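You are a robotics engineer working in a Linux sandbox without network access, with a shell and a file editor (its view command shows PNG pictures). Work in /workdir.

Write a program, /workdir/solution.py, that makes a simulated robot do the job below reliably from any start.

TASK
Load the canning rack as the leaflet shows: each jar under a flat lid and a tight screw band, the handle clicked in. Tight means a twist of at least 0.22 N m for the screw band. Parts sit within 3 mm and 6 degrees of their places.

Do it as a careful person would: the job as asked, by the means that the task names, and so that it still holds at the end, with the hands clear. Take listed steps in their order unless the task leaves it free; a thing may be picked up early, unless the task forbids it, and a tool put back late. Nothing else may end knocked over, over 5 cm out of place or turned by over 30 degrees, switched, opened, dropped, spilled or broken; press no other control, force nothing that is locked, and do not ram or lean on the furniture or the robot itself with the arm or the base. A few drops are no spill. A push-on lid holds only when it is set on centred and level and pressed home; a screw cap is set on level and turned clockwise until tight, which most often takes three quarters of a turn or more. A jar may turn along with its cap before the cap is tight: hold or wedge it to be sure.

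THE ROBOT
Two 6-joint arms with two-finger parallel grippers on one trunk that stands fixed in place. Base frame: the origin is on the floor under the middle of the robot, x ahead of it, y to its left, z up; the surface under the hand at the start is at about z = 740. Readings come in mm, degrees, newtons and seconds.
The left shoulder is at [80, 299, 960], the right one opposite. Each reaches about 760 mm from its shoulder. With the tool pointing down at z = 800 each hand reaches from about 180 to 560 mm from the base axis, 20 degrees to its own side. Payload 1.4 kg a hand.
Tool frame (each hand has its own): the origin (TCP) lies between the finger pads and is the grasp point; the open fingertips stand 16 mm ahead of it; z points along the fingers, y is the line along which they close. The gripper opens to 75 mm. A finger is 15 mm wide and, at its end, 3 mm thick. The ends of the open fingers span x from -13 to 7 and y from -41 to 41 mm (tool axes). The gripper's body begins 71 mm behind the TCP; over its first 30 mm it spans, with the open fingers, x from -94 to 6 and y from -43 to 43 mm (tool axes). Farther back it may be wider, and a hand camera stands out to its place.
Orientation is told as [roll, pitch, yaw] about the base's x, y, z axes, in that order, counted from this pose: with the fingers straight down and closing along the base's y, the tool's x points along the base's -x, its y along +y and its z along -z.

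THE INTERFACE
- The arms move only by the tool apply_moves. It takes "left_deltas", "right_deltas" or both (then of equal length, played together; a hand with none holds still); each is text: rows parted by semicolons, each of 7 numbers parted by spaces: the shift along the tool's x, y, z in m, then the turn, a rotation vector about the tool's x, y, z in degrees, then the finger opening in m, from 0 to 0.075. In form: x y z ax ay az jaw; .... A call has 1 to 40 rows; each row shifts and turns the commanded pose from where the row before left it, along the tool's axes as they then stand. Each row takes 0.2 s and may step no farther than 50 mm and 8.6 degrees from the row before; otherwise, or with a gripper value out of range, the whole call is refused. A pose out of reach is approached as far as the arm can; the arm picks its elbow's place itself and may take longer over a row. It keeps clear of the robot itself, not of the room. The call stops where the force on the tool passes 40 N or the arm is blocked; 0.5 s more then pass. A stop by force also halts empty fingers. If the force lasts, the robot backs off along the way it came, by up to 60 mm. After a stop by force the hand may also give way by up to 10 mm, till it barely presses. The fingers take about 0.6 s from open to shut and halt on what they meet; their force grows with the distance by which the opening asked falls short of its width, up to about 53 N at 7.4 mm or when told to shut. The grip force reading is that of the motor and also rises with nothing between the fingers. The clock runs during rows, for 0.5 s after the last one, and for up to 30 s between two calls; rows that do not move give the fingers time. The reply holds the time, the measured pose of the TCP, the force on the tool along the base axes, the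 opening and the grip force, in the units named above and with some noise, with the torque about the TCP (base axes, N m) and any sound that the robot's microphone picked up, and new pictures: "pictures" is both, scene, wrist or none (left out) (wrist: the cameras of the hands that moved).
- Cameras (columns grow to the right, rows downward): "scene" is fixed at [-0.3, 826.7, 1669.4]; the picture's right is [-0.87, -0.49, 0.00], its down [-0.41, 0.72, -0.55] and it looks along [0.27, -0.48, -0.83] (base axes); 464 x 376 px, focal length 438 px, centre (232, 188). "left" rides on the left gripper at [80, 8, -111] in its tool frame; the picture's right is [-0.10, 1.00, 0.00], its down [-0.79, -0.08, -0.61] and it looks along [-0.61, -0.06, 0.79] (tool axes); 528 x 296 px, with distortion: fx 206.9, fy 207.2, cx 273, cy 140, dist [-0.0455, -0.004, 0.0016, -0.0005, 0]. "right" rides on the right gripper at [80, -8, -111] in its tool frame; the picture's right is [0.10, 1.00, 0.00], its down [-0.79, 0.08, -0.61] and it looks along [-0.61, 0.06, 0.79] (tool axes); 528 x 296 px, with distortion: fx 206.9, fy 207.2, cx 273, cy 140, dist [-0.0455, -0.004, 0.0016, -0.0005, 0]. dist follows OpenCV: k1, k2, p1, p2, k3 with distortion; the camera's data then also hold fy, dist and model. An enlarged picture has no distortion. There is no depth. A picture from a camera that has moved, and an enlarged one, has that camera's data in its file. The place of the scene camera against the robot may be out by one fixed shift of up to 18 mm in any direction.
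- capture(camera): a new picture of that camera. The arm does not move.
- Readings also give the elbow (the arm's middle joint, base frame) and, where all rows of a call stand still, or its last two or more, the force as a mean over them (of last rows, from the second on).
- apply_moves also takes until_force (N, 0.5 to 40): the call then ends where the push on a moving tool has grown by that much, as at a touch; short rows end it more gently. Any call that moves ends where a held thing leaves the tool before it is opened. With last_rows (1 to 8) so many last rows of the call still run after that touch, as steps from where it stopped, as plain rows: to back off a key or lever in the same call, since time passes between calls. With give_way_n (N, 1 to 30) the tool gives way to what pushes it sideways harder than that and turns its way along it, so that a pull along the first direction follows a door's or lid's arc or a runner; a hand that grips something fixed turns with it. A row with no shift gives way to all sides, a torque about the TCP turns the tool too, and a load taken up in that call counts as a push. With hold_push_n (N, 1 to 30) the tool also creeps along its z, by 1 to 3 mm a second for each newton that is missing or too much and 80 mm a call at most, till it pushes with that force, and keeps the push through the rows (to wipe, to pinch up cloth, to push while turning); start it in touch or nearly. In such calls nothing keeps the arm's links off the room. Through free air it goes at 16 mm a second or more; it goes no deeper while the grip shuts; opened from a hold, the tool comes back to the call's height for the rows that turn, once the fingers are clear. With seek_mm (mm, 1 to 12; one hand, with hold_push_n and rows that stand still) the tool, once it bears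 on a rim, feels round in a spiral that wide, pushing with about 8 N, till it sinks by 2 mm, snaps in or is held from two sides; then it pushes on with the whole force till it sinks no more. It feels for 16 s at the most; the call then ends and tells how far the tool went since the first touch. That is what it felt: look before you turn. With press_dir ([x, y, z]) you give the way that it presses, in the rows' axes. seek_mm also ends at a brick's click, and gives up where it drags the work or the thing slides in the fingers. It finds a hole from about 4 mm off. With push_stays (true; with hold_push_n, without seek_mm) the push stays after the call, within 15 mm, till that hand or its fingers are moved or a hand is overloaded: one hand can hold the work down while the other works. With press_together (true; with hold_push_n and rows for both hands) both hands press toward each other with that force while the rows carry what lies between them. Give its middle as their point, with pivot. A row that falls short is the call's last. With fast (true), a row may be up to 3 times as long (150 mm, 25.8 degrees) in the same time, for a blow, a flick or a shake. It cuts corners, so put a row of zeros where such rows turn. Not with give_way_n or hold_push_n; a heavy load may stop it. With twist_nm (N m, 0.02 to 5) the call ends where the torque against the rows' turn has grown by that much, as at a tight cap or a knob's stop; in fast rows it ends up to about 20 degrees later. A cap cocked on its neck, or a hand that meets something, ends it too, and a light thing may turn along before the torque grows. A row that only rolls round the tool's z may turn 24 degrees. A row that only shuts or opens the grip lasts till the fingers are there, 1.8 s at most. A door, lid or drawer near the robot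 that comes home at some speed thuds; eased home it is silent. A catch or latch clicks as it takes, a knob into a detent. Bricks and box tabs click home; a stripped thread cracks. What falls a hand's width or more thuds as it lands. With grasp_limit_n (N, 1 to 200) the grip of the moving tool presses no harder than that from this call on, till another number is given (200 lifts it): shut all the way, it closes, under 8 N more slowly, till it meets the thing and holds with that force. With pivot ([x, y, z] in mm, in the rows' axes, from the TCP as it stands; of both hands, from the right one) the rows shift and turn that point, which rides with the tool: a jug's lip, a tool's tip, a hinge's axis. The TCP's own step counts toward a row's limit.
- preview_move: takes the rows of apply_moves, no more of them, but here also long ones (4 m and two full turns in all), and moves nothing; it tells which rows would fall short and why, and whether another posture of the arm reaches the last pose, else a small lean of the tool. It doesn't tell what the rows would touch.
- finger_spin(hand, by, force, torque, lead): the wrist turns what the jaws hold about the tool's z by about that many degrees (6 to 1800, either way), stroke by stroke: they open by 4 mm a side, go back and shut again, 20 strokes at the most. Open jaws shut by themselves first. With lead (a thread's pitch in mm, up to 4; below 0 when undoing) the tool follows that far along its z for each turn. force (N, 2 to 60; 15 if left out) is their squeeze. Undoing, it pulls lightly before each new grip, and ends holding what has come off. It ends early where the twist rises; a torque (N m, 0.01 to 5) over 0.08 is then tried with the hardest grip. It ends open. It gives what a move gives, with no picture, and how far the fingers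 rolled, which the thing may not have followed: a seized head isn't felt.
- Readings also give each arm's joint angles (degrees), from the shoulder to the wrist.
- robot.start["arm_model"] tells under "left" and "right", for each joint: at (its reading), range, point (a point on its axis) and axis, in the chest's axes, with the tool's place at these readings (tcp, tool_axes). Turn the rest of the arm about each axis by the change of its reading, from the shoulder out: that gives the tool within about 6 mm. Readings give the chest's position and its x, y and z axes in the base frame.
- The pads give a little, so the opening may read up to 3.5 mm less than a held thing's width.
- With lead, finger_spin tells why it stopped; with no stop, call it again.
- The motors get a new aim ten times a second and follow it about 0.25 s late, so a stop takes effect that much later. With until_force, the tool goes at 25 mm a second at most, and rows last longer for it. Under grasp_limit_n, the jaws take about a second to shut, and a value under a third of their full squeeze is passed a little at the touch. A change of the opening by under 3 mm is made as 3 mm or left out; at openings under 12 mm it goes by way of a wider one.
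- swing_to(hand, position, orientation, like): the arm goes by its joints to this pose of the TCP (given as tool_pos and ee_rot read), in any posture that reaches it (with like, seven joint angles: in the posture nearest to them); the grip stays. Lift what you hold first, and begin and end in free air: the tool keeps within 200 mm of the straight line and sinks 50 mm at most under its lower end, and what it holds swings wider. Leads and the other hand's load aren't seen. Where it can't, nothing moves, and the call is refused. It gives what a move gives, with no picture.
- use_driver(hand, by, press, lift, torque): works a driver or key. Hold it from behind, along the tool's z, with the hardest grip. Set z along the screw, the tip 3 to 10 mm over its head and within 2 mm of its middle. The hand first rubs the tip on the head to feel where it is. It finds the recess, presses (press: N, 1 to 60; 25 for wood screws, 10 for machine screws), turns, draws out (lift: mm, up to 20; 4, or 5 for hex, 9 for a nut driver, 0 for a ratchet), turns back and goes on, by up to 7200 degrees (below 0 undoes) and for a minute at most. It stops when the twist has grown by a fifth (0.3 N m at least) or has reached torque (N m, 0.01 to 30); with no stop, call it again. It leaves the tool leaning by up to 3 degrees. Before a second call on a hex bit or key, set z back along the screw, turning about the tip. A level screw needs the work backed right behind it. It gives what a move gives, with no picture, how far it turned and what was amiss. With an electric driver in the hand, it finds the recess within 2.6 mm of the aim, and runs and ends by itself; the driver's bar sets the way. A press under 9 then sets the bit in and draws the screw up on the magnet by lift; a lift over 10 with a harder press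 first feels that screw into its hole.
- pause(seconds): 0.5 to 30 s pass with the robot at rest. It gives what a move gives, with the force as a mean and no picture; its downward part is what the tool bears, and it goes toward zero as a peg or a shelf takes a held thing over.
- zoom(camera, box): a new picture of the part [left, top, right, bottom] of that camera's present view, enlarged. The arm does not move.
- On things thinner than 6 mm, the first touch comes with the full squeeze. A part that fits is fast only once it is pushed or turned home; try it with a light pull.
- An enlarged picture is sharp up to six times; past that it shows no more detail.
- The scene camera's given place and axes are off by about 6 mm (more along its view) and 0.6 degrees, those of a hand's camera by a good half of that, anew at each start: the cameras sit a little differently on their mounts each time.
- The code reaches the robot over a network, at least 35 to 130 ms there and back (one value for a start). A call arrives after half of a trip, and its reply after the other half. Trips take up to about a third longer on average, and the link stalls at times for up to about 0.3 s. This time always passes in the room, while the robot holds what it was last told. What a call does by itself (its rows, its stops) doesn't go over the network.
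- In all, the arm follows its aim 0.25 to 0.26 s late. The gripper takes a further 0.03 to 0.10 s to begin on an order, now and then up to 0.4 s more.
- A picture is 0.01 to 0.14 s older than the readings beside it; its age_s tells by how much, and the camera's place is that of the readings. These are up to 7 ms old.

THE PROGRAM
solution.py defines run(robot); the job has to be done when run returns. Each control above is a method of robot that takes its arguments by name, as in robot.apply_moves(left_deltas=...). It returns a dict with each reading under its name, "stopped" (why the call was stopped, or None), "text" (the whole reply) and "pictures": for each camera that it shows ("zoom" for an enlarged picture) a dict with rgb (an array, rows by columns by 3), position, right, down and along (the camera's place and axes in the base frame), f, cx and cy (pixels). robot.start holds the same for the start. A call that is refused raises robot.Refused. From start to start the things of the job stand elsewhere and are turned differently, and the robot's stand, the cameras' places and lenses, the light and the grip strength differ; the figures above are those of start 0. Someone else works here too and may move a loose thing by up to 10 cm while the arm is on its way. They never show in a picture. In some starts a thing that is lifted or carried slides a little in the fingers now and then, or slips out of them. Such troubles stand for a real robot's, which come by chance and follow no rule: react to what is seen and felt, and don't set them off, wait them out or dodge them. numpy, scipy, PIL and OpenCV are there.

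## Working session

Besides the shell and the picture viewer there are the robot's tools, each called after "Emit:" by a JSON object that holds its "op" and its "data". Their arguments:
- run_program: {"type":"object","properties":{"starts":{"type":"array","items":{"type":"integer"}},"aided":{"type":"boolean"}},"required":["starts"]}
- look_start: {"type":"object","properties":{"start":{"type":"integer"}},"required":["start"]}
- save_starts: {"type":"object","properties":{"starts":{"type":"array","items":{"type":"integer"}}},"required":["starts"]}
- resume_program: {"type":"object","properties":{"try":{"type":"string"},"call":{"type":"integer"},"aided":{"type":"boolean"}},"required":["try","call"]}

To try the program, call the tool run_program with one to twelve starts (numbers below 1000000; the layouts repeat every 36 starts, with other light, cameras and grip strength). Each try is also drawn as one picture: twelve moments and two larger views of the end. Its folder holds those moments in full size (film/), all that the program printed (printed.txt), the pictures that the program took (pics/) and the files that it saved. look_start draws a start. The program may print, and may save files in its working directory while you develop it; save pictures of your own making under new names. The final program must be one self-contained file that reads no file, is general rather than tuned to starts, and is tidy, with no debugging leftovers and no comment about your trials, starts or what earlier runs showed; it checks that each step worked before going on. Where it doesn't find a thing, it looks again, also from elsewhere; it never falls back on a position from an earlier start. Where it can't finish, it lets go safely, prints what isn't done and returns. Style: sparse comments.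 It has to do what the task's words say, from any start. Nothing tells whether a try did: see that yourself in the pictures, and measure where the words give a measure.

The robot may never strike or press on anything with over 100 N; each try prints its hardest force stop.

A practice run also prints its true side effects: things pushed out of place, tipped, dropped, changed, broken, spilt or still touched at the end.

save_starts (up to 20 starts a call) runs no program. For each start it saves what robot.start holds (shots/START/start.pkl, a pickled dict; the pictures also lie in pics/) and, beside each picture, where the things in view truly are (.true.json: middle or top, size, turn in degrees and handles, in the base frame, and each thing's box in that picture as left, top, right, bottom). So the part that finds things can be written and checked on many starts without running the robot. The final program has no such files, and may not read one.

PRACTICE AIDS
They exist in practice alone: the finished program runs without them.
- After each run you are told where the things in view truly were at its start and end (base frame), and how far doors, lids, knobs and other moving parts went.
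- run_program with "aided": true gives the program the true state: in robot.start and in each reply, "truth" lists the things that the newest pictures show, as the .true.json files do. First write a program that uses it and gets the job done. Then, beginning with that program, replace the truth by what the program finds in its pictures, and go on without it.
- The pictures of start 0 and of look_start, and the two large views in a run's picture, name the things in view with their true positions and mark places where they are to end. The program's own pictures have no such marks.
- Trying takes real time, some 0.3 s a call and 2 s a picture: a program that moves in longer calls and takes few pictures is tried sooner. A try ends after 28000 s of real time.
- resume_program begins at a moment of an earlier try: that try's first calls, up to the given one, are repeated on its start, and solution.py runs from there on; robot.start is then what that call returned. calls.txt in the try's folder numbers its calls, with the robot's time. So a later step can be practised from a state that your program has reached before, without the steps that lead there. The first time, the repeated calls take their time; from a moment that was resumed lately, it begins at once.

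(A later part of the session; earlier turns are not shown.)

```bash
cd /workdir/dev; wc -l m_*.py; sed -n 1,420p m_work.py
```

```text
   333 m_arm.py
    38 m_cal.py
   416 m_core.py
    65 m_dev.py
   137 m_geo.py
   283 m_job.py
   437 m_vis.py
   851 m_work.py
  2560 total
# ---------------------------------------------------------------- taking and putting down

@dataclass
class Hold:
    """A thing in the hand: the middle of its top and its axis in the tool's axes, and where and how it was taken."""
    kind: str
    top: np.ndarray
    axis: np.ndarray
    origin: np.ndarray
    taken: np.ndarray
    failures: int = 0

    @property
    def tilt(self):
        """The hand's tilt that holds it upright."""
        return float(np.degrees(np.arctan2(-self.axis[0], -self.axis[2])))

    @property
    def foot(self):
        return self.top - HEIGHT[self.kind] * self.axis

    def swing(self, shift):
        """Takes the foot to lie that far from where it was thought to be."""
        line = self.top - self.foot - shift
        self.axis = line / np.linalg.norm(line)


class Handling(Table):
    """Finds loose things, takes them and moves them about on the boards."""

    def __init__(self, robot):
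        super().__init__(robot)
        self.hold = None

    def locate(self, arm, kind, guess, within=16, depth=6.0, axis=UP):
        """Top and axis of a thing that should be near the guess."""
        reach = RADIUS[kind] + within + 4
        view = arm.look(guess + circle(reach, 4), guess + circle(reach, -40 if kind == "handle" else -10))
        if kind == "handle":
            merit, centre = measure_knob(view, guess, within, depth)
            self.log("locate", kind, centre, merit)  #D
            return (view.onto(centre, (centre[2] + KNOB_TOP) / 2), UP) if merit > 0.45 else None
        return identify(view, kind, guess, within, depth, axis)

    def holding(self, arm, kind):
        low, high = GRIP_WIDTH[kind]
        return low < arm.width < high

    def release(self, arm, opening=75.0):
        arm.load, arm.held, self.hold = 0.0, arm.held[:0], None
        arm.grip(opening)

    def close_on(self, arm, thing, kind, top, axis):
        """Shuts the fingers on a thing whose top and axis are given, and lifts it."""
        arm.grip(0.0)
        self.log("width", arm.width)  #D
        if not self.holding(arm, kind):
            raise Failed(f"the fingers missed the {kind}")
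        self.things.remove(thing)
        if kind == "lid" and abs(top[2] - LEVEL[kind]) < 8:
            self.things.append(Thing("post", top - 3 * UP))
        if abs(top[2] - LEVEL.get(kind, 0) - 2) < 6 and thing.lean < 3:
            self.spots.append(top)
        p, axes = arm.pose()
        origin, top, axis = top, (top - p) @ axes * [1, 0, 1], axis @ axes * [1, 0, 1]
        self.hold = Hold(kind, top, axis / np.linalg.norm(axis), origin, axes)
        arm.load = {"jar": 2.5, "handle": 0.7}.get(kind, 0.0)
        arm.held = top + solid(kind) @ levelling(self.hold.axis)
        arm.rise(45 if kind == "handle" else 32, 10.0)

    def grasp(self, arm, thing, tilts):
        if thing.kind == "band" and sum(flat(thing.place - place) < 15 for place, _, _ in self.awkward) > 1:
            return None
        if thing.lean < 5:
            return self.stance(arm, thing.kind, thing.place, tilts)
        return self.stance(arm, thing.kind, thing.place, [t for t in tilts if t + thing.lean < 47], across=thing.axis * [1, 1, 0])

    def pick(self, arm, thing, tilts):
        """Looks at a thing from close by and takes it, if it is there."""
        kind = thing.kind
        above, within = GRIP_DEPTH[kind] + 30, 22 if kind == "handle" else 16
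        arm.jaw = 75.0
        for _ in range(3):
            plan = self.grasp(arm, thing, tilts)
            if plan is None:
                return
            axes, top = tool(*plan[1:]), grip_point(kind, plan[2])
            self.travel(arm, thing.place + above * UP - axes @ top, axes)
            found = self.locate(arm, kind, thing.place, within, axis=thing.axis)
            if found is None:
                self.aim_at(arm, thing.place, 0, 0, 190, thing.place[2] + 60)
                found = self.locate(arm, kind, thing.place, within + 8)
                if found is None:
                    return self.look_about(arm, thing)
                self.travel(arm, found[0] + above * UP - axes @ top, axes)
            same = flat(found[0] - thing.place) < 10 and (thing.lean > 5 or lean_of(found[1]) < 5)
            thing.place, thing.axis, thing.merit = *found, max(thing.merit, 0.9)
            if same:
                break
        self.log("pick", arm.hand, kind, thing.place, plan)  #D
        place = thing.place + GRIP_DEPTH[kind] * (UP - thing.axis)
        arm.jaw = OPENING[kind]
        for _ in range(3):
            arm.settle(place + (GRIP_DEPTH[kind] + 7) * UP, top, axes, 2.5, 6.0, 20.0)
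            arm.settle(place, top, axes, 1.5, 4.0 if GRIP_DEPTH[kind] > 20 else 2.5)
            error = arm.point(top) - place
            self.log("at", error, arm.q[2])  #D
            if flat(error) < 5 and -7 < error[2] < max(3.5, GRIP_DEPTH[kind] / 4):
                return self.close_on(arm, thing, kind, thing.place, thing.axis)
        self.awkward.append((place, *plan[1:]))
        raise Failed(f"the fingers do not get round the {kind}")

    def look_about(self, arm, missing):
        """Searches from higher up where a thing has gone; what shows at its old place is trusted less."""
        self.things.remove(missing)
        self.misses.append(missing)
        self.aim_at(arm, missing.place, 0, 0, 260, 960)
        self.scan(arm.look(), (missing.kind,))

    def check_hold(self, arm, view):
        """Measures anew how the thing sits in the fingers; tells whether it showed."""
        hold, (p, axes) = self.hold, arm.pose()
        if not self.holding(arm, hold.kind):
            raise Failed(f"the {hold.kind} has slipped out")
        centre, own, share = measure(view, hold.kind, p + axes @ hold.top, 10, 4.0, levelling(axes @ hold.axis).T)
        if hold.kind == "jar":
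            fits = [fit_round(view, "jar", centre, 4.0, 3.0, rot(lean * axes[:, 1]) @ own) for lean in (0, -4, 4, -8, 8)]
            centre, own, share = max(fits, key=lambda fit: fit[2])
        self.log("hold", hold.top, (centre - p) @ axes, share, rotvec(own))  #D
        sight = (centre - view.p) / np.linalg.norm(centre - view.p)
        farther = sight @ (centre - arm.point(hold.top))
        # an outline tells little of its distance, least of all when seen edge on
        if abs(sight @ axes @ hold.axis) < 0.38:
            centre = centre - farther * sight
        elif hold.kind == "band" and abs(farther) < 4:
            centre = centre - farther * sight / 2
        seen = share > (0.8 if hold.kind == "jar" else 0.55) and abs((centre - p) @ axes[:, 1]) < 3
        if seen:
            hold.top, hold.axis = (centre - p) @ axes, own[:, 2] @ axes
        return seen

    def put_down(self, arm, places):
        """Stands the held thing with its top at the first of these places that suits, or else where it was taken."""
        hold = self.hold
        tilt = min(hold.tilt, TILTS[-1]) if hold.kind == "band" else hold.tilt
        plans = ((place, self.stance(arm, hold.kind, place, [tilt], top=hold.top)) for place in places)
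        place, axes = next(((place, tool(*plan[1:])) for place, plan in plans if plan), (hold.origin, hold.taken))
        self.travel(arm, place + 35 * UP - axes @ hold.top, axes)
        arm.settle(place + 8 * UP, hold.top, axes, 1.0 if hold.kind == "lid" else 4.0, 5.0)
        arm.move(place - {"lid": 1, "band": 3}.get(hold.kind, 6) * UP - axes @ hold.top, axes, 4.0, 1)
        self.log("put down", hold.kind, place, arm.point(hold.top) - place)  #D
        self.things = [t for t in self.things if t.kind != "post" or flat(t.place - place) > 10]
        self.things.append(Thing(hold.kind, at_height(arm.point(hold.top), place[2]), 2.0))
        arm.move(arm.pose()[0], wait=0)
        self.release(arm, OPENING[hold.kind])
        arm.rise(GRIP_DEPTH[hold.kind] + 25)

    def resting_places(self):
        """Where the top of the held thing could stand, those nearest to the left arm first."""
        kind, origin = self.hold.kind, self.hold.origin
        if kind == "handle":
            return [origin]
        if kind == "lid":
            return sorted((t.place + 3 * UP for t in self.loose("post")), key=self.left.distance)
        return [spot + HEIGHT[kind] * UP for spot in self.free_spots(origin)]

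    def find(self, kind):
        """The loose things of a kind; the table is searched if none is known."""
        views = {"jar": JAR_VIEWS, "handle": JAR_VIEWS, "lid": LID_VIEWS, "band": LID_VIEWS[:4] + FAR_VIEWS}[kind]
        kinds = ("jar", "lying") if kind == "jar" else (kind,)

        def any_of(least):
            return lambda: any(t.merit > least for k in kinds for t in self.loose(k))

        self.search(views, kinds, any_of(0.45))
        self.search(views, kinds, any_of(0), True)
        self.search(LID_VIEWS[:4] + JAR_VIEWS[:4], kinds, any_of(0))
        if not any_of(0)():
            raise Failed(f"no {kind} is to be seen")
        return [t for k in kinds for t in self.loose(k)]

    def suits(self, kind, target):
        """Whether what is held can be taken to the target as it is."""
        hold = self.hold
        fit = hold.kind == kind and self.working is self.left and (hold.failures < 2 or kind == "handle")
        return fit and self.placing(kind, target, hold.tilt, hold.top) is not None

    def carrying_tilts(self, kind, target, margin):
        leans = {t: plan[1] for t in TILTS for plan in [self.placing(kind, target, t, margins=[margin])] if plan}
        return [t for t in leans if leans[t] != HOOK_LEANS[1]] or list(leans)

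    def fetch(self, kind, target):
        """Takes a thing of a kind in a way that suits the target; brings it nearer first if need be."""
        left, possible = self.left, next(filter(None, (self.carrying_tilts(kind, target, m) for m in (4.5, 2.0, -1.0))), [])
        easy = self.carrying_tilts(kind, target, 7.0)
        for attempt in range(12):
            if self.hold and self.suits(kind, target):
                return
            # lids are set on best by a hand that is not steeply tilted
            tilts = [t for t in possible if kind != "lid" or attempt > 3 or t <= max(34, possible[0])]
            roomy = [t for t in easy if t in tilts]
            if self.hold:
                places = self.resting_places()
                self.put_down(self.working, itertools.chain((p for p in places if self.stance(left, kind, p, tilts)), places))
            things = self.find(kind)
            sure = [t for t in things if t.merit > 0.45] or [max(things, key=lambda t: t.merit)]
            upright = sorted((t for t in sure if t.kind == kind), key=lambda t: 20 * t.lean - left.distance(t.place))
            direct = next(((t, some) for t in upright for some in (roomy, tilts) if self.grasp(left, t, some)), None)
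            options = [] if direct else [(plan[0], t, arm) for t in upright for arm in (left, self.right)
                                         for plan in [self.grasp(arm, t, TILTS)] if plan]
            if direct:
                self.pick(left, *direct)
            elif options:
                _, thing, arm = min(options, key=lambda option: option[0])
                self.pick(arm, thing, TILTS)
            elif upright:
                self.draw_nearer(*min(itertools.product((left, self.right), upright), key=lambda o: o[0].distance(o[1].place)))
            else:
                self.stand_up(max(sure, key=lambda t: t.merit))
        raise Failed(f"no {kind} could be brought within reach")

    def draw_nearer(self, arm, thing):
        """Drags a band that no hand can grip a little way, with the shut fingertips inside it."""
        heading, tips = arm.heading(thing.place), np.array([0, 0, 15.5])
        self.aim_at(arm, thing.place, 0, 20, 230, 860)
        found = self.locate(arm, thing.kind, thing.place, 20)
        if found is None:
            return self.look_about(arm, thing)
        expected, (thing.place, thing.axis) = thing.place, found
        if flat(thing.place - expected) > 8:
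            return
        # up the edge that it leans on, or else slantwise to the boards' edges
        away = polar(1, bearing(thing.axis) if thing.lean > 5 else heading + np.clip(2 * heading, -45, 45))
        start = thing.place - 6 * (away + UP)
        poses = (tool(heading, tilt) @ rz(roll) for tilt in range(40, 66, 3) for roll in (0, 70, -70))
        axes = next((a for a in poses if arm.reaches(start - a @ tips, a) and arm.reaches(start + 30 * UP - a @ tips, a, 0)
                     and self.gap(arm, [(start - a @ tips, a)], self.obstacles(thing.place), 0.0) > 3), None)
        if thing.kind != "band" or axes is None:
            raise Failed(f"a {thing.kind} is out of reach")
        self.log("draw nearer", arm.hand, thing.place)  #D
        arm.jaw = 0.0
        self.travel(arm, start + 30 * UP - axes @ tips, axes)
        arm.settle(start + 12 * UP, tips, axes, 2.0, 4.0)
        arm.settle(start, tips, axes, 3.0, 2.0)
        arm.move(start - 32 * away - axes @ tips, axes, 5.0, 1, -2 * UP)
        arm.move(arm.pose()[0] + 6 * away + 40 * UP, axes, 10.0, 0)
        arm.jaw, thing.place, thing.axis = 75.0, thing.place - 24 * away, UP

    def lying_grips(self, arm, middle, mouth, lenient=True):
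        """Ways to take a jar on its side, the easiest first: cost, the tool's pose, and whether it can then be stood up."""
        obstacles, grips = self.obstacles(middle), []
        skews = [(0, 0)] + [(s, r) for s in (0, 12, -12, 22, -22) for r in (0, 10, -10) if s or r] * lenient
        for (skew, roll), back, tilt, along in itertools.product(skews, (0, 1), range(-40, 51, 5), (6, -12)[:1 + lenient]):
            axes = rot(polar(roll, mouth)) @ tool(mouth + 180 * back + skew, tilt)
            p = middle + polar(along, mouth) - axes @ [-3, 0, 2]
            if arm.reaches(p, axes) and arm.reaches(p + 20 * UP, axes, 0):
                gap = self.gap(arm, [(p, axes), (p + 25 * UP, axes)], obstacles, 75.0, False)
                stands = -45 <= (tilt - 90 if back else tilt + 90) <= 55 and not roll and along > 0
                if gap > 0:
                    cost = abs(skew) + abs(roll) - 0.5 * along + 0.2 * abs(tilt - 15) + 2 * max(0, 8 - gap) - 40 * stands
                    grips.append((cost, p, axes, stands))
        return sorted(grips, key=lambda grip: grip[0])

    def stand_up(self, thing):
        """Stands a lying jar on the board, or first lays it where the hand can do that."""
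        arm = self.left
        arm.jaw = 75.0
        for _ in range(2):
            self.aim_at(arm, thing.place, 0, 0, 200, 880)
            view = arm.look(thing.place + circle(75, 30), thing.place + circle(75, -28))
            merit, middle, mouth = measure_lying(view, thing.place, 21)
            self.log("lying", merit, middle, mouth)  #D
            if merit < 0.4:
                return self.look_about(arm, thing)
            moved, thing.place = flat(middle - thing.place), middle
            if moved < 15:
                break
        grips = self.lying_grips(arm, middle, mouth)
        if not grips:
            raise Failed("the lying jar is out of reach")
        _, p, axes, stands = grips[0]
        self.log("lying grip", grips[0][0], rotvec(axes @ DOWN), stands)  #D
        self.travel(arm, p + 65 * UP, axes)
        arm.settle(p + 38 * UP, np.zeros(3), axes, 2.0, 6.0, 20.0)
        arm.settle(p, np.zeros(3), axes, 2.0, 3.0)
        self.close_on(arm, thing, "jar", middle + polar(37, mouth), polar(1, mouth))
        if stands:
            self.put_down(arm, self.resting_places())
        else:
            self.lay_down(arm)

    def lay_down(self, arm):
        """Lays the held jar where, and turned so that, it can be taken for standing up."""
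        hold, axes = self.hold, arm.pose()[1]
        options, centre, across = [], hold.top - 37 * hold.axis, bearing(axes[:, 1])
        level = rz(90 - across) @ levelling(np.cross(axes[:, 1], polar(1, across + 90))) @ axes
        for spot, turn in itertools.product(self.free_spots(hold.origin, 55)[:8], range(-90, 91, 15)):
            axes = rz(arm.heading(spot) + turn) @ level
            p, mouth = spot + 28 * UP - axes @ centre, bearing(axes @ hold.axis)
            if arm.reaches(p, axes) and self.gap(arm, [(p, axes)], self.obstacles(), 75.0, False) > 3:
                count = sum(g[3] for d in (-12, 0, 12) for g in self.lying_grips(arm, spot + 28 * UP, mouth + d, False))
                options.append((count, p, axes))
        count, p, axes = max(options, key=lambda option: option[0], default=[0] * 3)
        if not count:
            raise Failed("no room to turn the lying jar")
        self.log("lay down", count, p)  #D
        self.travel(arm, p + 35 * UP, axes)
        arm.move(p + 8 * UP, axes)
        arm.move(p - 5 * UP, axes, 4.0, 1)
        arm.move(arm.pose()[0], wait=1)
        self.things.append(Thing("lying", at_height(arm.point(centre), BOARD + 28), 2.0))
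        self.release(arm)
        arm.rise(60)

    def survey_jars(self):
        self.forget("jar", "lying", "handle")
        self.search(JAR_VIEWS[:4], ("jar", "handle"), lambda: False)
        self.search(JAR_VIEWS[4:], ("jar", "handle"), lambda: self.loose("handle"))

    def recover(self):
        """Gets the hand into free air, and looks for what it may have lost."""
        arm, hold = self.working, self.hold
        if hold:
            arm.grip(0.0)
        if hold and self.holding(arm, hold.kind):
            hold.failures += 1
            return arm.rise(50)
        if hold and hold.kind == "jar" and arm.width > 40:
            # it has slid down and hangs by its neck
            hold.top, arm.held = hold.top - 18 * hold.axis, arm.held - 18 * hold.axis
            arm.rise(50)
            return self.put_down(arm, [])
        last_seen = arm.pose()[0]
        if arm.width < 4:
            # shut fingertips may be inside a band or a jar
            arm.rise(25)
        self.release(arm)
        arm.rise(60)
        if hold and hold.kind in ("jar", "handle"):
            self.survey_jars()
        elif hold:
            self.levels["lid"] = [LEVEL["lid"]] + [BOARD + 2] * (hold.kind == "lid" or len(self.levels["lid"]) > 1)
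            for place in (hold.origin, last_seen):
                self.aim_at(arm, at_height(place, BOARD), 0, 0, 240, 930)
                self.scan(arm.look(), (hold.kind,))


# ---------------------------------------------------------------- the job

class Job(Handling):
    def __init__(self, robot):
        super().__init__(robot)
        self.prepared = self.handle_in = False
        self.reseated = [0] * 6

    def prepare(self):
        self.left.resync()
        self.right.resync()
        self.calibrate_left()
        self.calibrate_right()
        self.survey_jars()
        self.prepared = True

    def approach(self, target, ahead, above):
        """Carries the held thing to where the camera sees the target past it."""
        hold = self.hold
        plan = self.placing(hold.kind, target, hold.tilt, hold.top)
        if plan is None:
            raise Failed(f"the {hold.kind} can't reach its place as it is held")
        axes = tool(plan[0], hold.tilt)
        offset = -axes @ [ahead, 0, above]
        self.travel(self.left, target + at_height(offset, max(offset[2], 0.9 * above)) - axes @ hold.top, axes)
        return axes

    def load_jar(self, k):
        arm = self.left
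        self.fetch("jar", self.ring(k, JAR_TOP))
        hold = self.hold
        for shift in ([0, 0], [0, 0], [3.5, 0], [-3.5, 0], [0, 3], [0, -3], [7, 0], [-7, 0]):
            axes = self.approach(self.ring(k, JAR_TOP), 20, 95)
            self.check_hold(arm, arm.look(arm.point(hold.top) + circle(38)))
            if not self.track(self.rack_view(arm).without(arm.point(hold.top) + 1.05 * solid("jar"), *self.standing())):
                self.find_rack()
                axes = self.approach(self.ring(k, JAR_TOP), 0, 95)
            axes = levelling(axes @ hold.axis) @ axes
            foot, ring = hold.foot, self.ring(k, RING_TOP) + rz(bearing(axes[:, 1]) - 90) @ [*shift, 0]
            if any(self.stage):
                arm.settle(ring + 52 * UP, foot, axes, 5.0, 9.0, 20.0)
            arm.settle(ring + 7 * UP, foot, axes, 0.8, 3.5, 15.0)
            self.log("over ring", arm.point(foot) - ring)  #D
            arm.move(ring - 14 * UP - axes @ foot, axes, 5.0, 2)
            self.log("in ring", arm.point(foot) - ring)  #D
            if arm.point(foot)[2] < ring[2] - 7:
                break
            arm.rise(30)
        else:
            raise Failed("the jar does not go into its ring")
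        arm.move(self.ring(k, PLATE - 4) - axes @ foot, axes, 6.0, 2)
        self.log("down", arm.point(foot) - self.ring(k, PLATE))  #D
        self.stage[k] = JAR
        self.release(arm)
        arm.rise(60, wait=3)
        found = self.locate(arm, "jar", self.ring(k, JAR_TOP), 8, 3.0)
        if found is None or flat(found[0] - self.ring(k, 0)) > 8:
            self.review(k)

    def over_jar(self, k, below):
        """Carries a lid or band over a jar; gives the top and axis of what is below, and the hand's axes that hold it level."""
        arm, hold = self.left, self.hold
        for attempt in range(3):
            guess = self.ring(k, LID_TOP if below == "lid" else JAR_TOP)
            axes = self.approach(self.ring(k, BAND_SET if below == "lid" else JAR_TOP), 28 + 8 * attempt, 46)
            view = arm.look(arm.point(hold.top) + circle(34), guess + circle(40), guess + circle(40, -10))
            seen = self.check_hold(arm, view)
            if attempt and (abs(hold.axis[1]) > 0.1 or hold.tilt > TILTS[-1] + 5):
                hold.failures += 2
                raise Failed(f"the {hold.kind} sits askew in the fingers")
            if not (seen or attempt) or lean_of(axes @ hold.axis) > 6:
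                continue
            found = identify(view.without(arm.point(hold.top) + 1.03 * solid(hold.kind)), below, guess, 12, 3.0)
```

```bash
cd /workdir; grep -v travel runs/039_start73/notes.txt | cut -c1-150 | grep -n "" | sed -n '/== .* (2 /,$p' | head -5;  grep -v travel runs/039_start73/notes.txt | awk '$1>=215 && $1<=405 || /identify/' | cut -c1-150 | grep -B200 "^402" | tail -130
```

```text
174:383 510s == 0 (2 3 3 3 3 3)
175:388 518s put down band [359.9 -17.5 764.0] [0.3 -3.5 2.1]
176:   identify lid [515.9 284.5 824.6] [-21.1 1.4 1.0] share 0.93/0.68 lean [0.25 -1.47 0.00]
177:394 525s lid off [-21.1 1.4 1.0] 1.49 None None
178:398 530s pinch -88.20 10 [0.31 0.28 -1.08]
   identify jar [431.7 603.7 824.8] [-0.60 -0.59 0.81] share 0.99/0.5 lean [0.00 0.00 0.00]
   identify jar [534.8 284.3 819.7] [0.64 -0.20 0.10] share 1.00/0.5 lean [0.00 0.00 0.00]
   identify jar [302.2 678.7 826.1] [-0.7 -1.0 2.1] share 0.99/0.5 lean [0.00 0.00 0.00]
   identify jar [521.3 200.6 819.6] [-1.8 1.1 -1.4] share 1.00/0.5 lean [-0.00 0.00 0.00]
   identify jar [442.1 461.6 823.6] [-0.09 0.19 -0.43] share 0.99/0.5 lean [0.00 0.00 0.00]
   identify jar [468.8 338.7 819.6] [-2.2 -0.4 -1.7] share 1.00/0.5 lean [0.00 0.00 0.00]
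   identify jar [341.3 552.7 823.9] [-0.18 0.63 -0.05] share 1.00/0.5 lean [0.00 0.00 0.00]
   identify jar [441.2 168.6 819.2] [-2.1 0.2 -1.9] share 1.00/0.5 lean [-0.00 0.00 0.00]
   identify jar [341.0 462.0 824.5] [-2.5 1.1 0.5] share 0.80/0.5 lean [0.00 0.00 0.00]
   identify jar [389.2 307.4 818.9] [-1.4 -0.7 -2.0] share 1.00/0.5 lean [-0.00 0.00 0.00]
218 296s put down jar [341.0 462.0 824.0] [-0.9 1.7 3.1]
   identify jar [338.9 457.5 824.3] [-1.2 -6.1 0.3] share 0.84/0.5041645558708047 lean [0.00 -0.00 0.00]
224 304s pick left jar [338.9 457.5 824.3] (0.00 30.30 10)
227 308s at [-1.14 0.29 -1.34] 116.05
228 310s width 55.20
232 315s hold [-5.2 -0.0 -15.7] [-5.8 -0.1 -15.1] 0.96 [-0.04 0.28 -0.02]
233 315s track 6 [1.08 -1.23 -0.03] 747.40
237 321s over ring [-0.1 0.2 7.6]
238 323s in ring [-2.3 -0.4 -13.3]
239 325s down [-2.7 0.2 -1.2]
   identify jar [375.2 223.1 819.1] [-2.8 0.1 -2.3] share 0.99/0.5 lean [-0.00 0.00 0.00]
242 328s == 0 (1 1 1 1 1 1)
   identify lid [402.4 -154.0 775.4] [-1.5 -2.2 3.4] share 0.91/0.5 lean [1.00 1.20 0.00]
245 332s pick left lid [402.4 -154.0 775.4] (22.34 -52.72 30)
253 343s at [-0.3 1.2 -3.8] 62.36
254 344s width 46.60
258 350s hold [-3.3 -0.0 7.3] [-2.2 0.0 8.4] 0.99 [-0.1 -1.7 -0.0]
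   identify jar [534.5 284.6 819.4] [-2.5 1.5 -2.0] share 0.94/0.5 lean [-0.00 0.00 0.00]
262 355s lid at 9.77 [-0.27 -0.43 0.55] 93.98
   identify lid [534.9 284.5 821.9] [-2.2 1.3 -1.7] share 1.00/0.5 lean [-0.13 -0.53 0.00]
265 359s lid off [-2.2 1.3 -1.7] 0.54 None None
265 359s == 5 (3 1 1 1 1 1)
   identify lid [316.9 -151.8 775.4] [-2.9 -2.1 3.4] share 0.97/0.5 lean [-0.63 0.19 0.00]
268 364s pick left lid [316.9 -151.8 775.4] (10.98 -59.98 20)
272 369s at [-0.71 1.03 -0.25] 63.21
273 371s width 46.60
277 376s hold [-0.4 0.0 9.5] [-1.6 -0.0 11.2] 0.99 [-0.56 0.39 0.00]
   identify jar [520.8 199.7 818.6] [-2.5 0.4 -2.8] share 1.00/0.5 lean [0.00 0.00 0.00]
280 380s lid at 6.25 [-0.96 0.45 -1.32] 77.80
   identify lid [520.4 199.8 821.9] [-3.0 0.6 -1.7] share 0.99/0.5 lean [-0.52 -0.43 0.00]
283 383s lid off [-3.0 0.6 -1.7] 0.67 None None
283 383s == 1 (3 1 1 1 1 3)
   identify lid [401.9 -62.4 774.1] [-2.6 -3.0 2.1] share 0.99/0.5 lean [-0.86 0.13 0.00]
286 387s pick left lid [401.9 -62.4 774.1] (6.78 -46.22 15)
290 392s at [0.75 -0.35 0.86] 62.56
291 394s width 47.00
295 399s hold [1.5 -0.0 9.8] [1.2 -0.0 11.0] 0.99 [-0.11 0.38 0.00]
   identify jar [469.2 338.8 818.8] [-2.0 1.8 -2.6] share 1.00/0.5 lean [-0.00 0.00 0.00]
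299 405s lid at 5.33 [0.10 0.29 1.20] 92.60
   identify lid [469.2 337.9 821.8] [-2.0 1.0 -1.9] share 0.97/0.5 lean [0.04 -0.36 0.00]
302 408s lid off [-2.0 1.0 -1.9] 0.36 None None
302 408s == 4 (3 3 1 1 1 3)
   identify lid [317.6 -62.8 773.9] [-2.5 -2.9 1.9] share 0.97/0.5 lean [-1.08 0.32 0.00]
305 412s pick left lid [317.6 -62.8 773.9] (0.00 -54.15 10)
307 415s at [-0.76 -0.83 1.31] 76.91
308 417s width 46.30
312 422s hold [0.6 0.0 9.9] [-0.3 0.0 10.8] 0.99 [-0.28 0.90 0.00]
   identify jar [441.7 168.3 819.0] [-2.2 -0.9 -2.4] share 0.88/0.5 lean [-0.00 0.00 0.00]
315 426s lid at 5.54 [0.02 0.05 0.40] 86.36
   identify lid [441.2 168.3 821.4] [-2.6 -0.8 -2.2] share 1.00/0.5 lean [0.4 1.7 0.0]
318 428s lid off [-2.6 -0.8 -2.2] 1.79 None None
318 428s == 2 (3 3 1 1 3 3)
   identify lid [402.4 27.7 773.4] [-2.2 -3.4 1.4] share 0.99/0.5 lean [-0.13 -0.12 0.00]
321 432s pick left lid [402.4 27.7 773.4] (0.00 -37.97 10)
324 436s at [-0.90 0.41 -0.58] 79.96
325 437s width 46.80
329 442s hold [-1.0 0.0 8.7] [-1.3 0.2 9.6] 1.01 [-1.33 0.01 0.00]
   identify jar [389.5 307.4 818.3] [-2.2 0.5 -3.1] share 0.94/0.5 lean [-0.00 0.00 0.00]
336 451s lid at 6.86 [-0.18 0.85 -0.60] 110.53
   identify lid [388.5 307.6 822.0] [-3.3 0.7 -1.6] share 0.96/0.5 lean [0.24 1.46 0.00]
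339 454s lid off [-3.3 0.7 -1.6] 1.48 None None
339 454s == 3 (3 3 3 1 3 3)
   identify lid [317.8 27.4 774.0] [-2.6 -2.9 2.0] share 0.95/0.5 lean [1.8 0.9 0.0]
342 458s pick left lid [317.8 27.4 774.0] (0.00 -46.01 10)
346 463s at [1.23 0.33 0.43] 102.00
347 464s width 47.00
351 469s hold [0.4 -0.0 9.5] [-0.9 0.1 12.7] 0.84 [-1.0 -2.4 -0.0]
   identify jar [375.8 222.8 818.2] [-2.3 -0.1 -3.2] share 1.00/0.5 lean [-0.00 0.00 0.00]
358 478s lid at 3.77 [-0.03 -0.43 0.53] 111.22
   identify lid [375.7 223.0 822.0] [-2.3 0.0 -1.6] share 0.96/0.5 lean [-1.24 -0.23 0.00]
361 481s lid off [-2.3 0.0 -1.6] 1.27 None None
361 481s == 0 (3 3 3 3 3 3)
   identify band [487.7 -168.8 765.7] [-4.7 -2.9 4.7] share 1.00/0.85 lean [-0.60 0.13 0.00]
364 486s pick left band [487.7 -168.8 765.7] (43.77 -62.14 44)
368 491s at [-1.01 0.37 -0.60] 54.31
369 493s width 53.30
373 498s hold [-4.6 0.0 8.7] [-5.8 -0.1 9.1] 1.05 [-0.23 0.33 0.00]
   identify lid [535.0 285.1 822.0] [-2.0 1.9 -1.6] share 0.99/0.5 lean [-0.14 -0.25 0.00]
373 498s target lid [-3.3 2.1 -0.8] 0.28 None
376 503s hook 0.00 43.76 [2.3 0.4 4.4] 97.13
377 504s   drawn [2.0 0.6 3.9]
378 506s   drawn [0.4 0.2 4.1]
379 507s   drawn [-4.1 0.2 3.0]
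380 507s hold [-5.2 -0.0 8.3] [-5.4 -0.1 8.5] 0.80 [0.3 9.0 0.0]
380 507s   depth -3.08 9.00 
383 510s hold [-5.2 -0.0 8.3] [-5.8 -0.0 9.2] 0.90 [0.05 0.06 -0.00]
   identify lid [515.2 285.3 824.4] [-21.8 2.2 0.8] share 0.97/0.68 lean [0.08 -0.36 0.00]
383 510s target lid [-21.2 2.1 0.4] 0.37 None
383 510s == 0 (2 3 3 3 3 3)
388 518s put down band [359.9 -17.5 764.0] [0.3 -3.5 2.1]
   identify lid [515.9 284.5 824.6] [-21.1 1.4 1.0] share 0.93/0.68 lean [0.25 -1.47 0.00]
394 525s lid off [-21.1 1.4 1.0] 1.49 None None
398 530s pinch -88.20 10 [0.31 0.28 -1.08]
399 531s   width 47.50
   identify lid [515.5 285.6 823.9] [-21.5 2.4 0.3] share 0.96/0.68 lean [0.2 -1.5 0.0]
402 535s lid off [-21.5 2.4 0.3] 1.52 None None
```

```bash
cd /workdir/dev; sed -n 420,851p m_work.py
```

```text
            found = identify(view.without(arm.point(hold.top) + 1.03 * solid(hold.kind)), below, guess, 12, 3.0)
            if found:
                top = view.onto(found[0], (found[0][2] + guess[2]) / 2) if below == "lid" else found[0]
                return top, found[1], levelling(axes @ hold.axis) @ axes
            self.find_rack()
        self.review(k)
        raise Failed(f"the {hold.kind} can't be lined up with its jar")

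    def load_lid(self, k):
        """Lets a lid fall the last few millimetres, so that the fingers keep clear of the jar's neck."""
        arm = self.left
        self.fetch("lid", self.ring(k, JAR_TOP))
        hold = self.hold
        mouth, _, axes = self.over_jar(k, "jar")
        tips = max(hold.axis @ (hold.top - [x, 0, 15.5]) for x in (-6, 5))
        rest = mouth + (max(HEIGHT["lid"], tips) + 1.5) * UP
        arm.move(rest + 7 * UP - axes @ hold.top, axes, 15.0, 0)
        arm.settle(rest, hold.top, axes, 0.8, 2.0)
        self.log("lid at", tips, arm.point(hold.top) - rest, arm.q[2])  #D
        if not self.holding(arm, "lid"):
            raise Failed("the lid has slipped out")
        self.stage[k] = ASKEW
        self.release(arm, OPENING["lid"])
        arm.jaw = 75.0
        arm.rise(35, 10.0, 3)
        self.seat_lid(k, 2.2)

    def seat_lid(self, k, first_limit=0.0):
        """Sees that a lid lies level on its jar; if not, pinches it and the neck together, which centres it."""
        arm = self.left
        for limit in (first_limit, 2.3, 2.8, 3.3, 3.3):
            guess = self.ring(k, LID_TOP)
            if np.linalg.norm(arm.point(grip_point("lid", 10)) - guess - 42 * UP) > 25:
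                plan = self.stance(arm, "lid", guess, TILTS)
                self.travel(arm, guess + 42 * UP - tool(*plan[1:]) @ grip_point("lid", plan[2]), tool(*plan[1:]))
            found = self.locate(arm, "lid", guess, 14, 3.0)
            if found is None:
                self.review(k)
                raise Failed("the lid does not show on its jar")
            top, axis = found
            self.log("lid off", top - guess, lean_of(axis), self.true("flat", top), self.true("jelly", top))  #D
            if lean_of(axis) < limit and flat(top - guess) < 7:
                self.stage[k] = LID
                return
            way = bearing(top - guess if lean_of(axis) < 2 else -axis)
            place = at_height(top - polar(1.5, way), guess[2] - 2)
            plan = self.stance(arm, "lid", place, TILTS, across=polar(1, way + 90))
            if plan is None:
                break
            axes, held = tool(*plan[1:]), grip_point("lid", plan[2])
            self.travel(arm, place + 22 * UP - axes @ held, axes)
            arm.jaw = OPENING["lid"]
            arm.settle(place, held, axes, 1.2, 2.0)
            self.log("pinch", wrap(plan[1] + 90 - way, 180), plan[2], arm.point(held) - place)  #D
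            arm.grip(46.5)
            self.log("  width", arm.width)  #D
            arm.grip(OPENING["lid"])
            arm.jaw = 75.0
            arm.rise(42, 10.0, 3)
        raise Failed("the lid stays askew on its jar")

    def load_band(self, k):
        arm = self.left
        self.fetch("band", self.ring(k, BAND_SET))
        for shift in ([0, 0], [-1.5, 0], [-1, 2], [-1, -2], [2.5, 0], [-4, 0]):
            lid, axis, axes = self.over_jar(k, "lid")
            self.log("target lid", lid - self.ring(k, LID_TOP), lean_of(axis), self.true("flat", lid))  #D
            if lean_of(axis) > 4.4 + 3 * self.reseated[k] or flat(lid - self.ring(k, 0)) > 8:
                self.stage[k] = ASKEW
                self.reseated[k] += 1
                return
            self.hook_band(lid, axes, shift)
            if self.band_is_on(lid):
                break
        else:
            raise Failed("the band does not go over its lid")
        arm.move(arm.pose()[0], wait=0)
        self.stage[k] = BAND
        self.release(arm)
        arm.rise(32, 10.0)

    def hook_band(self, lid, axes, shift):
        """Hooks the band's low side over the lid, draws it back till it bears there, and lets it down level."""
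        arm, foot, obstacles = self.left, self.hold.foot, self.obstacles(lid)

        def pose(way, along, depth, lean):
            leaning = rot(polar(lean, way + 90)) @ axes
            return lid + rz(way) @ [shift[0] + along, shift[1], -depth] - leaning @ foot, leaning

        def merit(lean):
            poses = [pose(ahead, 0, depth, lean) for depth in (-10, 5)]
            return min(self.gap(arm, poses, obstacles, arm.width, False), 2) - 9 * sum(not arm.reaches(*p, -2) for p in poses)

        ahead = bearing(axes[:, 1]) - 90
        lean = max(HOOK_LEANS, key=merit)
        way, lean = ahead + 180 * (lean < 0), abs(lean)
        p, leaning = pose(way, 0, -10, lean)
        arm.move(p, leaning, 15.0, 2)
        above = p + leaning @ foot + 10 * (arm.arc(foot) - UP)
        if not arm.trim(above, foot, 0.9, 3.0, 4) and flat(arm.point(foot) - above) > 3:
            return
        arm.lower(foot, lid[2] - 3, 2.0)
        self.log("hook", way - ahead, self.hold.tilt, (arm.point(foot) - lid) @ rz(way), arm.q[2])  #D
        for back in (5.5, 8.5, 11.5):
            arm.follow([pose(way, along - back, 4, lean) for along in (4, 2, 0)], 1, -polar(0.8, way, 2.5))
            drawn = (arm.point(foot) - lid) @ rz(way) - [*shift, 0]
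            self.log("  drawn", drawn)  #D
            if drawn[2] < -1 or drawn[0] < -4.5:
                break
        if drawn[2] > 2:
            return
        path = [pose(way, drawn[0] - 0.5, depth, lean) for depth, lean in ((5, 8), (6.5, 5), (8, 2), (9, 0))]
        arm.follow(path, 1, -polar(0.6, way, 3.0))
        self.log("  level", (arm.point(foot) - lid) @ rz(way))  #D
        if flat(arm.point(foot) - lid) > 4.5:
            # the jar has been tipped back
            arm.follow([pose(way, along - shift[0], 9, 0) for along in (-3, -1)], 2, -3 * UP)
            self.log("  righted", (arm.point(foot) - lid) @ rz(way))  #D
        if arm.point(foot)[2] > lid[2] - 4.5:
            arm.wiggle(1.0, 4.0)
            self.log("  wiggled", (arm.point(foot) - lid) @ rz(way))  #D

    def band_is_on(self, lid):
        """Whether the held band has got down past the lid's top all round."""
        arm, hold = self.left, self.hold
        self.check_hold(arm, arm.look(arm.point(hold.top) + circle(36)))
        depth, axis = lid[2] - arm.point(hold.foot)[2], arm.pose()[1] @ hold.axis
        self.log("  depth", depth, lean_of(axis), self.peek(lid))  #D
        return depth > max(2, 0.5 + RADIUS["lid"] * flat(axis))

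    def check_band(self, k, guess):
        found = self.locate(self.left, "band", guess, 10, 5.0)
        if found is None:
            self.left.rise(35)
            self.review(k)
            raise Failed("the band does not show on its jar")
        return found[0]

    def band_pose(self, place, yaw, tilt, roll, top):
        """The tool's pose when it holds a band whose jar leans in its ring, standing on the edge of its foot."""
        lean, a = rot(polar(roll, yaw)), np.radians(abs(roll))
        along = place[2] - self.plate - (29.5 - 28 * np.sin(a)) / np.cos(a)
        axes = lean @ tool(yaw, tilt)
        return at_height(place, self.plate + 29.5) + along * lean[:, 2] - axes @ top, axes

    def stroke_range(self, place, tilt, roll, margin):
        """The yaws between which the hand can turn a band, also with the jar leaning sideways by roll."""
        arm, obstacles, runs = self.left, self.obstacles(place), [[]]

        def clear(yaw, roll):
            pose = self.band_pose(place, yaw, tilt, roll, grip_point("band", tilt))
            return arm.reaches(*pose, margin) and self.gap(arm, [pose], obstacles, 55 if roll else 66, False) >= 3 + margin

        for yaw in arm.heading(place) + np.arange(95, -96, -5):
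            if all(clear(yaw, r) for r in {0.0, roll}):
                runs[-1].append(yaw)
            else:
                runs.append([])
        longest = max(runs, key=len) or [arm.heading(place)]
        return longest[0], longest[-1]

    def stroke_plan(self, place, rolls, longest, tilt_cost):
        """Tilt, roll, and first and last yaw of the best stroke; the margins shrink where there is little room."""
        for margin in (3.0, 1.0, -1.0):
            plans = [(min(a - b, longest), tilt, roll, (a + b) / 2)
                     for tilt in TILTS for roll in rolls for a, b in [self.stroke_range(place, tilt, roll, margin)]]
            span, tilt, roll, middle = max(plans, key=lambda plan: (plan[0] > 40, plan[0] - tilt_cost * abs(plan[1] - 5)))
            if span > 40:
                break
        return tilt, roll, middle + span / 2, middle - span / 2

    def swivel(self, place, yaw, tilt):
        """Turns the open hand about a band."""
        arm, top = self.left, grip_point("band", tilt)
        poses = arm.line((arm.point(top), arm.pose()[1]), (place, tool(yaw, tilt)), 12, 8.0)
        arm.follow([(p - axes @ top, axes) for p, axes in poses], 0)
        arm.anchor()

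    def surround(self, k, place, yaw, tilt):
        """Brings the open fingers round a band on its jar; gives where its top truly is."""
        arm, top, axes = self.left, grip_point("band", tilt), tool(yaw, tilt)
        if np.linalg.norm(arm.point(top) - place) < 14:
            self.swivel(place, yaw, tilt)
        else:
            arm.jaw = 75.0
            self.travel(arm, place + 35 * UP - axes @ top, axes)
        return self.check_band(k, place)

    def take_band(self, place, yaw, tilt):
        """Grips a band on its jar; gives where its top lies in the tool's axes."""
        arm, top, axes = self.left, grip_point("band", tilt), tool(yaw, tilt)
        if np.linalg.norm(arm.point(top) - place) > 7 or abs(rotvec(arm.pose()[1] @ axes.T)).max() > 5:
            self.swivel(place, yaw, tilt)
        for _ in range(3):
            arm.trim(place, top, 1.3, 2.0, 3)
            error = arm.point(top) - place
            self.log("regrip", error)  #D
            if flat(error) < 5 and error[2] < 4.5:
                break
            arm.jaw = 75.0
            arm.settle(place + 20 * UP, top, axes, 2.0, 5.0)
            arm.move(place - axes @ top, axes, 8.0, 2)
        else:
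            raise Failed("the fingers do not get round the band on its jar")
        arm.grip(0.0)
        if not self.holding(arm, "band"):
            raise Failed("the fingers missed the band on its jar")
        p, axes = arm.pose()
        return (place - p) @ axes * [1, 0, 1]

    def screw(self, k):
        """Turns a band down its thread stroke by stroke, till it sinks no more, and then tight."""
        arm, seat = self.left, self.ring(k, BAND_TOP)
        tilt, _, start, end = self.stroke_plan(seat, [0.0], 190, 1.5)
        place = self.ring(k, BAND_SET)
        sinking, heights, resisted = THREAD_PITCH * (start - end) / 360, [], 0
        self.log("strokes", tilt, start - end)  #D
        for _ in range(4 + int(1000 / max(start - end, 45))):
            place = self.surround(k, place, start, tilt)
            heights.append(place[2])
            descent = max(heights) - place[2]
            self.log("band height", place[2] - seat[2], descent)  #D
            if len(heights) > 1 and heights[-2] - heights[-1] < 0.35 * sinking:
                tight = self.tighten(k, place)
                resisted += tight
                # a wedged thread can resist before it is run down, so the descent has to bear the twist out
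                if tight and (descent > 0.8 * THREAD_PITCH or resisted == 3):
                    self.stage[k] = TIGHT
                    return
                place = self.surround(k, place, start, tilt)
            top = self.take_band(place, start, tilt)
            place = place - np.clip(THREAD_PITCH - descent, 0, sinking) * UP
            yaws = np.linspace(start, end, int((start - end) / 7.5) + 2)[1:]
            arm.follow([self.band_pose(place, yaw, tilt, 0, top) for yaw in yaws], 1, arm.push(12))
            self.log("stroke", arm.point(top) - place, self.twist(top))  #D
            arm.move(arm.pose()[0], wait=0)
            self.release(arm, OPENING["band"])
        raise Failed("the band does not go down its thread")

    def twist(self, top):
        """The torque that the hand feels about the band."""
        reply, axes = self.left.reply, self.left.pose()[1]
        return np.array(reply["left_torque"]) - np.cross(axes @ top, reply["left_force"]) / 1000

    def tighten(self, k, place):
        """Wedges the jar by leaning it in its ring, so that it can't turn along, and twists the band."""
        arm = self.left
        tilt, roll, start, end = self.stroke_plan(place, [16.0, -16.0], 80, 0.5)
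        way, step = np.sign(roll), np.clip((start - end - 22) / 9, 2, 4)
        self.log("wedge plan", tilt, way, start - end)  #D
        top = self.take_band(place, start, tilt)
        self.log("before", self.peek(place))  #D
        yaw, moment, twist, push = start - 10, 0.0, 0.0, arm.push(12)
        arm.follow([self.band_pose(place, start - 10 * t, tilt, 13 * way * t, top) for t in np.linspace(0.2, 1, 5)], 1, push)
        while twist < TWIST and yaw > end + 12:
            axis = arm.pose()[1] @ (UP @ tool(0, tilt))
            roll, moment, yaw = way * np.clip(lean_of(axis) + 1, 14, 19), min(moment + 0.15, 0.75), yaw - step
            arm.follow([self.band_pose(place, y, tilt, roll, top) for y in (yaw + step / 2, yaw)], 1, push, polar(way * moment, yaw))
            twist = self.twist(top) @ axis
            self.log("wedge", yaw - start, lean_of(axis), twist, self.peek(place))  #D
        arm.follow([self.band_pose(place, yaw - 12 * t * t, tilt, 13 * way * (1 - t), top) for t in np.linspace(0.1, 1, 7)], 1, -5 * UP)
        arm.move(place - tool(yaw - 14, tilt) @ top, tool(yaw - 14, tilt), wait=1)
        self.release(arm, OPENING["band"])
        if twist < TWIST:
            return False
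        arm.jaw = 75.0
        arm.rise(40, 12.0, 3)
        found = self.locate(arm, "band", place, 12)
        self.log("tight", found and (found[0] - self.ring(k, BAND_TOP), lean_of(found[1])), self.peek(place))  #D
        return bool(found and lean_of(found[1]) < 4 and found[0][2] < self.ring(k, BAND_TOP)[2] + 3.5)

    def find_socket(self, yaw):
        """Looks past the held rod for the hole in the middle of the rack."""
        arm, hold = self.left, self.hold
        for attempt, (aside, steepest) in enumerate(((16, 29), (-24, 29), (28, 18), (-12, 8))):
            tilt = min(hold.tilt, steepest)
            axes = tool(yaw, tilt)
            self.travel(arm, self.socket() + rz(yaw) @ [min(20 - 4 * tilt, 0), aside, 240] - axes @ hold.top, axes)
            self.track(self.rack_view(arm, 125).without(*self.standing()))
            hole = measure_socket(arm.look(self.socket() + circle(24)), self.socket())
            self.log("socket", hole is not None and hole - self.socket())  #D
            if hole is not None:
                return hole
            if attempt == 1:
                self.find_rack()
        self.find_rack()
        return self.socket()

    def push_home(self, hole, tip, axes):
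        """Lets the rod down to the socket's catch, then pushes ever harder till it is heard to snap in."""
        arm = self.left
        spot = at_height((arm.point(tip) + hole) / 2, hole[2])
        arm.move(spot - 20 * UP - axes @ tip, axes, 4.0, 2, -2 * UP)
        self.log("down", arm.point(tip) - hole, arm.snapped)  #D
        for force in (7, 11, 14, 17, 21, 26):
            if arm.snapped:
                break
            if flat(arm.point(tip) - hole) > 20:
                return
            arm.follow([(spot - depth * UP - axes @ tip, axes) for depth in (22, 23)], 2, -force * UP)
            self.log("push", force, arm.point(tip) - hole, arm.snapped)  #D
        arm.move(at_height(spot, arm.point(tip)[2]) - axes @ tip, axes, wait=1)

    def check_rod(self, yaw):
        """Measures anew where the held rod points; how far ahead is told well only by its end."""
        arm, hold = self.left, self.hold
        tip = arm.point(hold.foot)
        view = arm.look(tip + circle(24, -8), tip + circle(24, 98))
        seen, share = measure_rod(view, arm.point(hold.top), tip)
        shift = (seen - tip) @ rz(yaw)
        self.log("rod", hold.tilt, shift, share, view.free(view.project(seen - 8 * UP)))  #D
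        if share > 0.6:
            shift[0] *= 1 if abs(shift[0]) > 8 or view.free(view.project(seen - 8 * UP)) else 0.3
            hold.swing(rz(yaw) @ shift @ arm.pose()[1])

    def load_handle(self):
        arm = self.left
        self.fetch("handle", self.socket() + 170 * UP)
        hold, level = self.hold, None
        yaw = self.placing("handle", self.socket() + 170 * UP, hold.tilt, hold.top)[0]
        hole, axes = self.find_socket(yaw), tool(yaw, hold.tilt)
        self.travel(arm, hole + 28 * UP - axes @ hold.foot, axes)
        self.check_rod(yaw)
        tip, axes, arm.snapped = hold.foot, levelling(axes @ hold.axis) @ axes, False
        shifts = sorted(lattice(2.2, 8.8, 2.2, 0), key=lambda s: np.hypot(s[0] + 0.5, 2.8 * s[1]))
        for shift in shifts[:1] + shifts[:19]:
            spot = hole + rz(yaw) @ shift + (level or 0) * UP
            off = arm.land(spot, tip, axes, 5.0 if level else 10.0, 0.5, 2.5) + spot - hole
            arm.wiggle(1.5, 7.0)
            depth = (arm.point(tip) - hole)[2]
            self.log("land", shift, off @ rz(yaw), depth)  #D
            if depth < min(level or 0, off[2]) - 4 or depth < -9:
                self.push_home(hole, tip, axes)
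                beside = arm.point(tip) - hole
                if not arm.snapped and (flat(beside) > 20 or flat(shift) > 4):
                    # the rod has gone over the socket's edge
                    hold.swing(polar(14 - flat(shift), bearing(rz(yaw) @ shift + beside / 10)) @ axes)
                break
            level = level or off[2]
        if not arm.snapped:
            raise Failed("the handle does not go into its socket")
        self.leave_handle()

    def leave_handle(self):
        self.handle_in = True
        self.things.append(Thing("handle", at_height(self.rack, KNOB_TOP)))
        self.release(self.left)
        self.left.rise(60)

    def review(self, k):
        """Looks what a ring holds, and takes that as its stage; where nothing can be made out, the stage stays."""
        arm, seen, known = self.left, [], min(self.stage[k], BAND)
        self.find_rack()
        for yaw in (0, 45, -45):
            top = self.ring(k, JAR_TOP)
            self.aim_at(arm, top, yaw, 0, 200, JAR_TOP + (110 if self.hold else 50))
            view = arm.look(top + circle(48, 8), self.ring(k, PLATE) + circle(30))
            for stage, kind, z in ((BAND, "band", BAND_TOP + 3), (LID, "lid", LID_TOP), (JAR, "jar", JAR_TOP)):
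                found = identify(view, kind, self.ring(k, z), 10, 4.0)
                if found and coloured_like(view, kind, found[0], levelling(found[1]).T):
                    seen.append(stage)
            spots = dark_spots(view, top, 30)
            if len(spots) and (flat(spots[:, None] - rack_holes(self.rack)[12 + 3 * k:][:3]).min(0) < 3.5).all():
                seen.append(EMPTY)
            if seen and max(seen) >= known:
                break
        self.log("review", k, self.stage[k], seen)  #D
        if seen and max(seen) != known:
            self.stage[k] = ASKEW if max(seen) == LID else max(seen)

    def step(self):
        """Does the next thing that the leaflet asks for; far rings come before near ones."""
        if not self.prepared:
            return self.prepare()
        k = min(range(6), key=lambda k: (PHASE[self.stage[k]], -self.stage[k], -self.left.distance(self.ring(k, 0))))
        self.save(); self.log("==", k, self.stage)  #D
        if self.stage[k] == TIGHT:
            return self.load_handle()
        if self.hold and self.stage[k] in (ASKEW, BAND):
            self.put_down(self.working, self.resting_places())
        (self.load_jar, self.load_lid, self.seat_lid, self.load_band, self.screw)[self.stage[k]](k)

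    def work(self):
        """Goes on step by step; gives the reason if it gets no further."""
        best, troubles = 0, 0
        while not self.handle_in:
            try:
                self.step()
                reason = "the steps do not hold"
            except (Failed, self.left.robot.Refused) as trouble:
                reason = str(trouble)
                self.log("TROUBLE", reason)  #D
                if self.hold and self.hold.kind == "handle" and self.left.snapped:
                    self.attempt(self.leave_handle)
                else:
                    self.attempt(self.recover)
            progress = sum(self.stage) + self.prepared
            best, troubles = max(best, progress), 0 if progress > best else troubles + 1
            if troubles > 7:
                return reason

    def attempt(self, action):
        try:
            action()
        except (Failed, self.left.robot.Refused) as trouble:
            self.log("TROUBLE in", action.__name__, trouble)  #D
            return False
        return True

    def withdraw(self):
        """Puts down what is still held and takes the hand clear."""
        arm = self.working
        if self.hold:
            self.attempt(lambda: self.put_down(arm, self.resting_places()))
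        if arm.jaw < 75:
            self.attempt(lambda: self.release(arm))
        self.attempt(lambda: self.park(arm))

    def missing(self):
        counts = [(sum(s < stage for s in self.stage), what) for stage, what in
                  ((JAR, "jars to load"), (LID, "lids to set on"), (TIGHT, "bands to screw tight"))]
        return [f"{n} {what}" for n, what in counts if n] + ["the handle to click in"] * (not self.handle_in)


def run(robot):
    job = Job(robot)
    job = begin(robot)  #D
    reason = job.work()
    job.withdraw()
    job.log("end", job.stage, job.handle_in)  #D
    if not job.handle_in:
        print(f"Not done, as {reason}. Still left: {', '.join(job.missing())}.")
```

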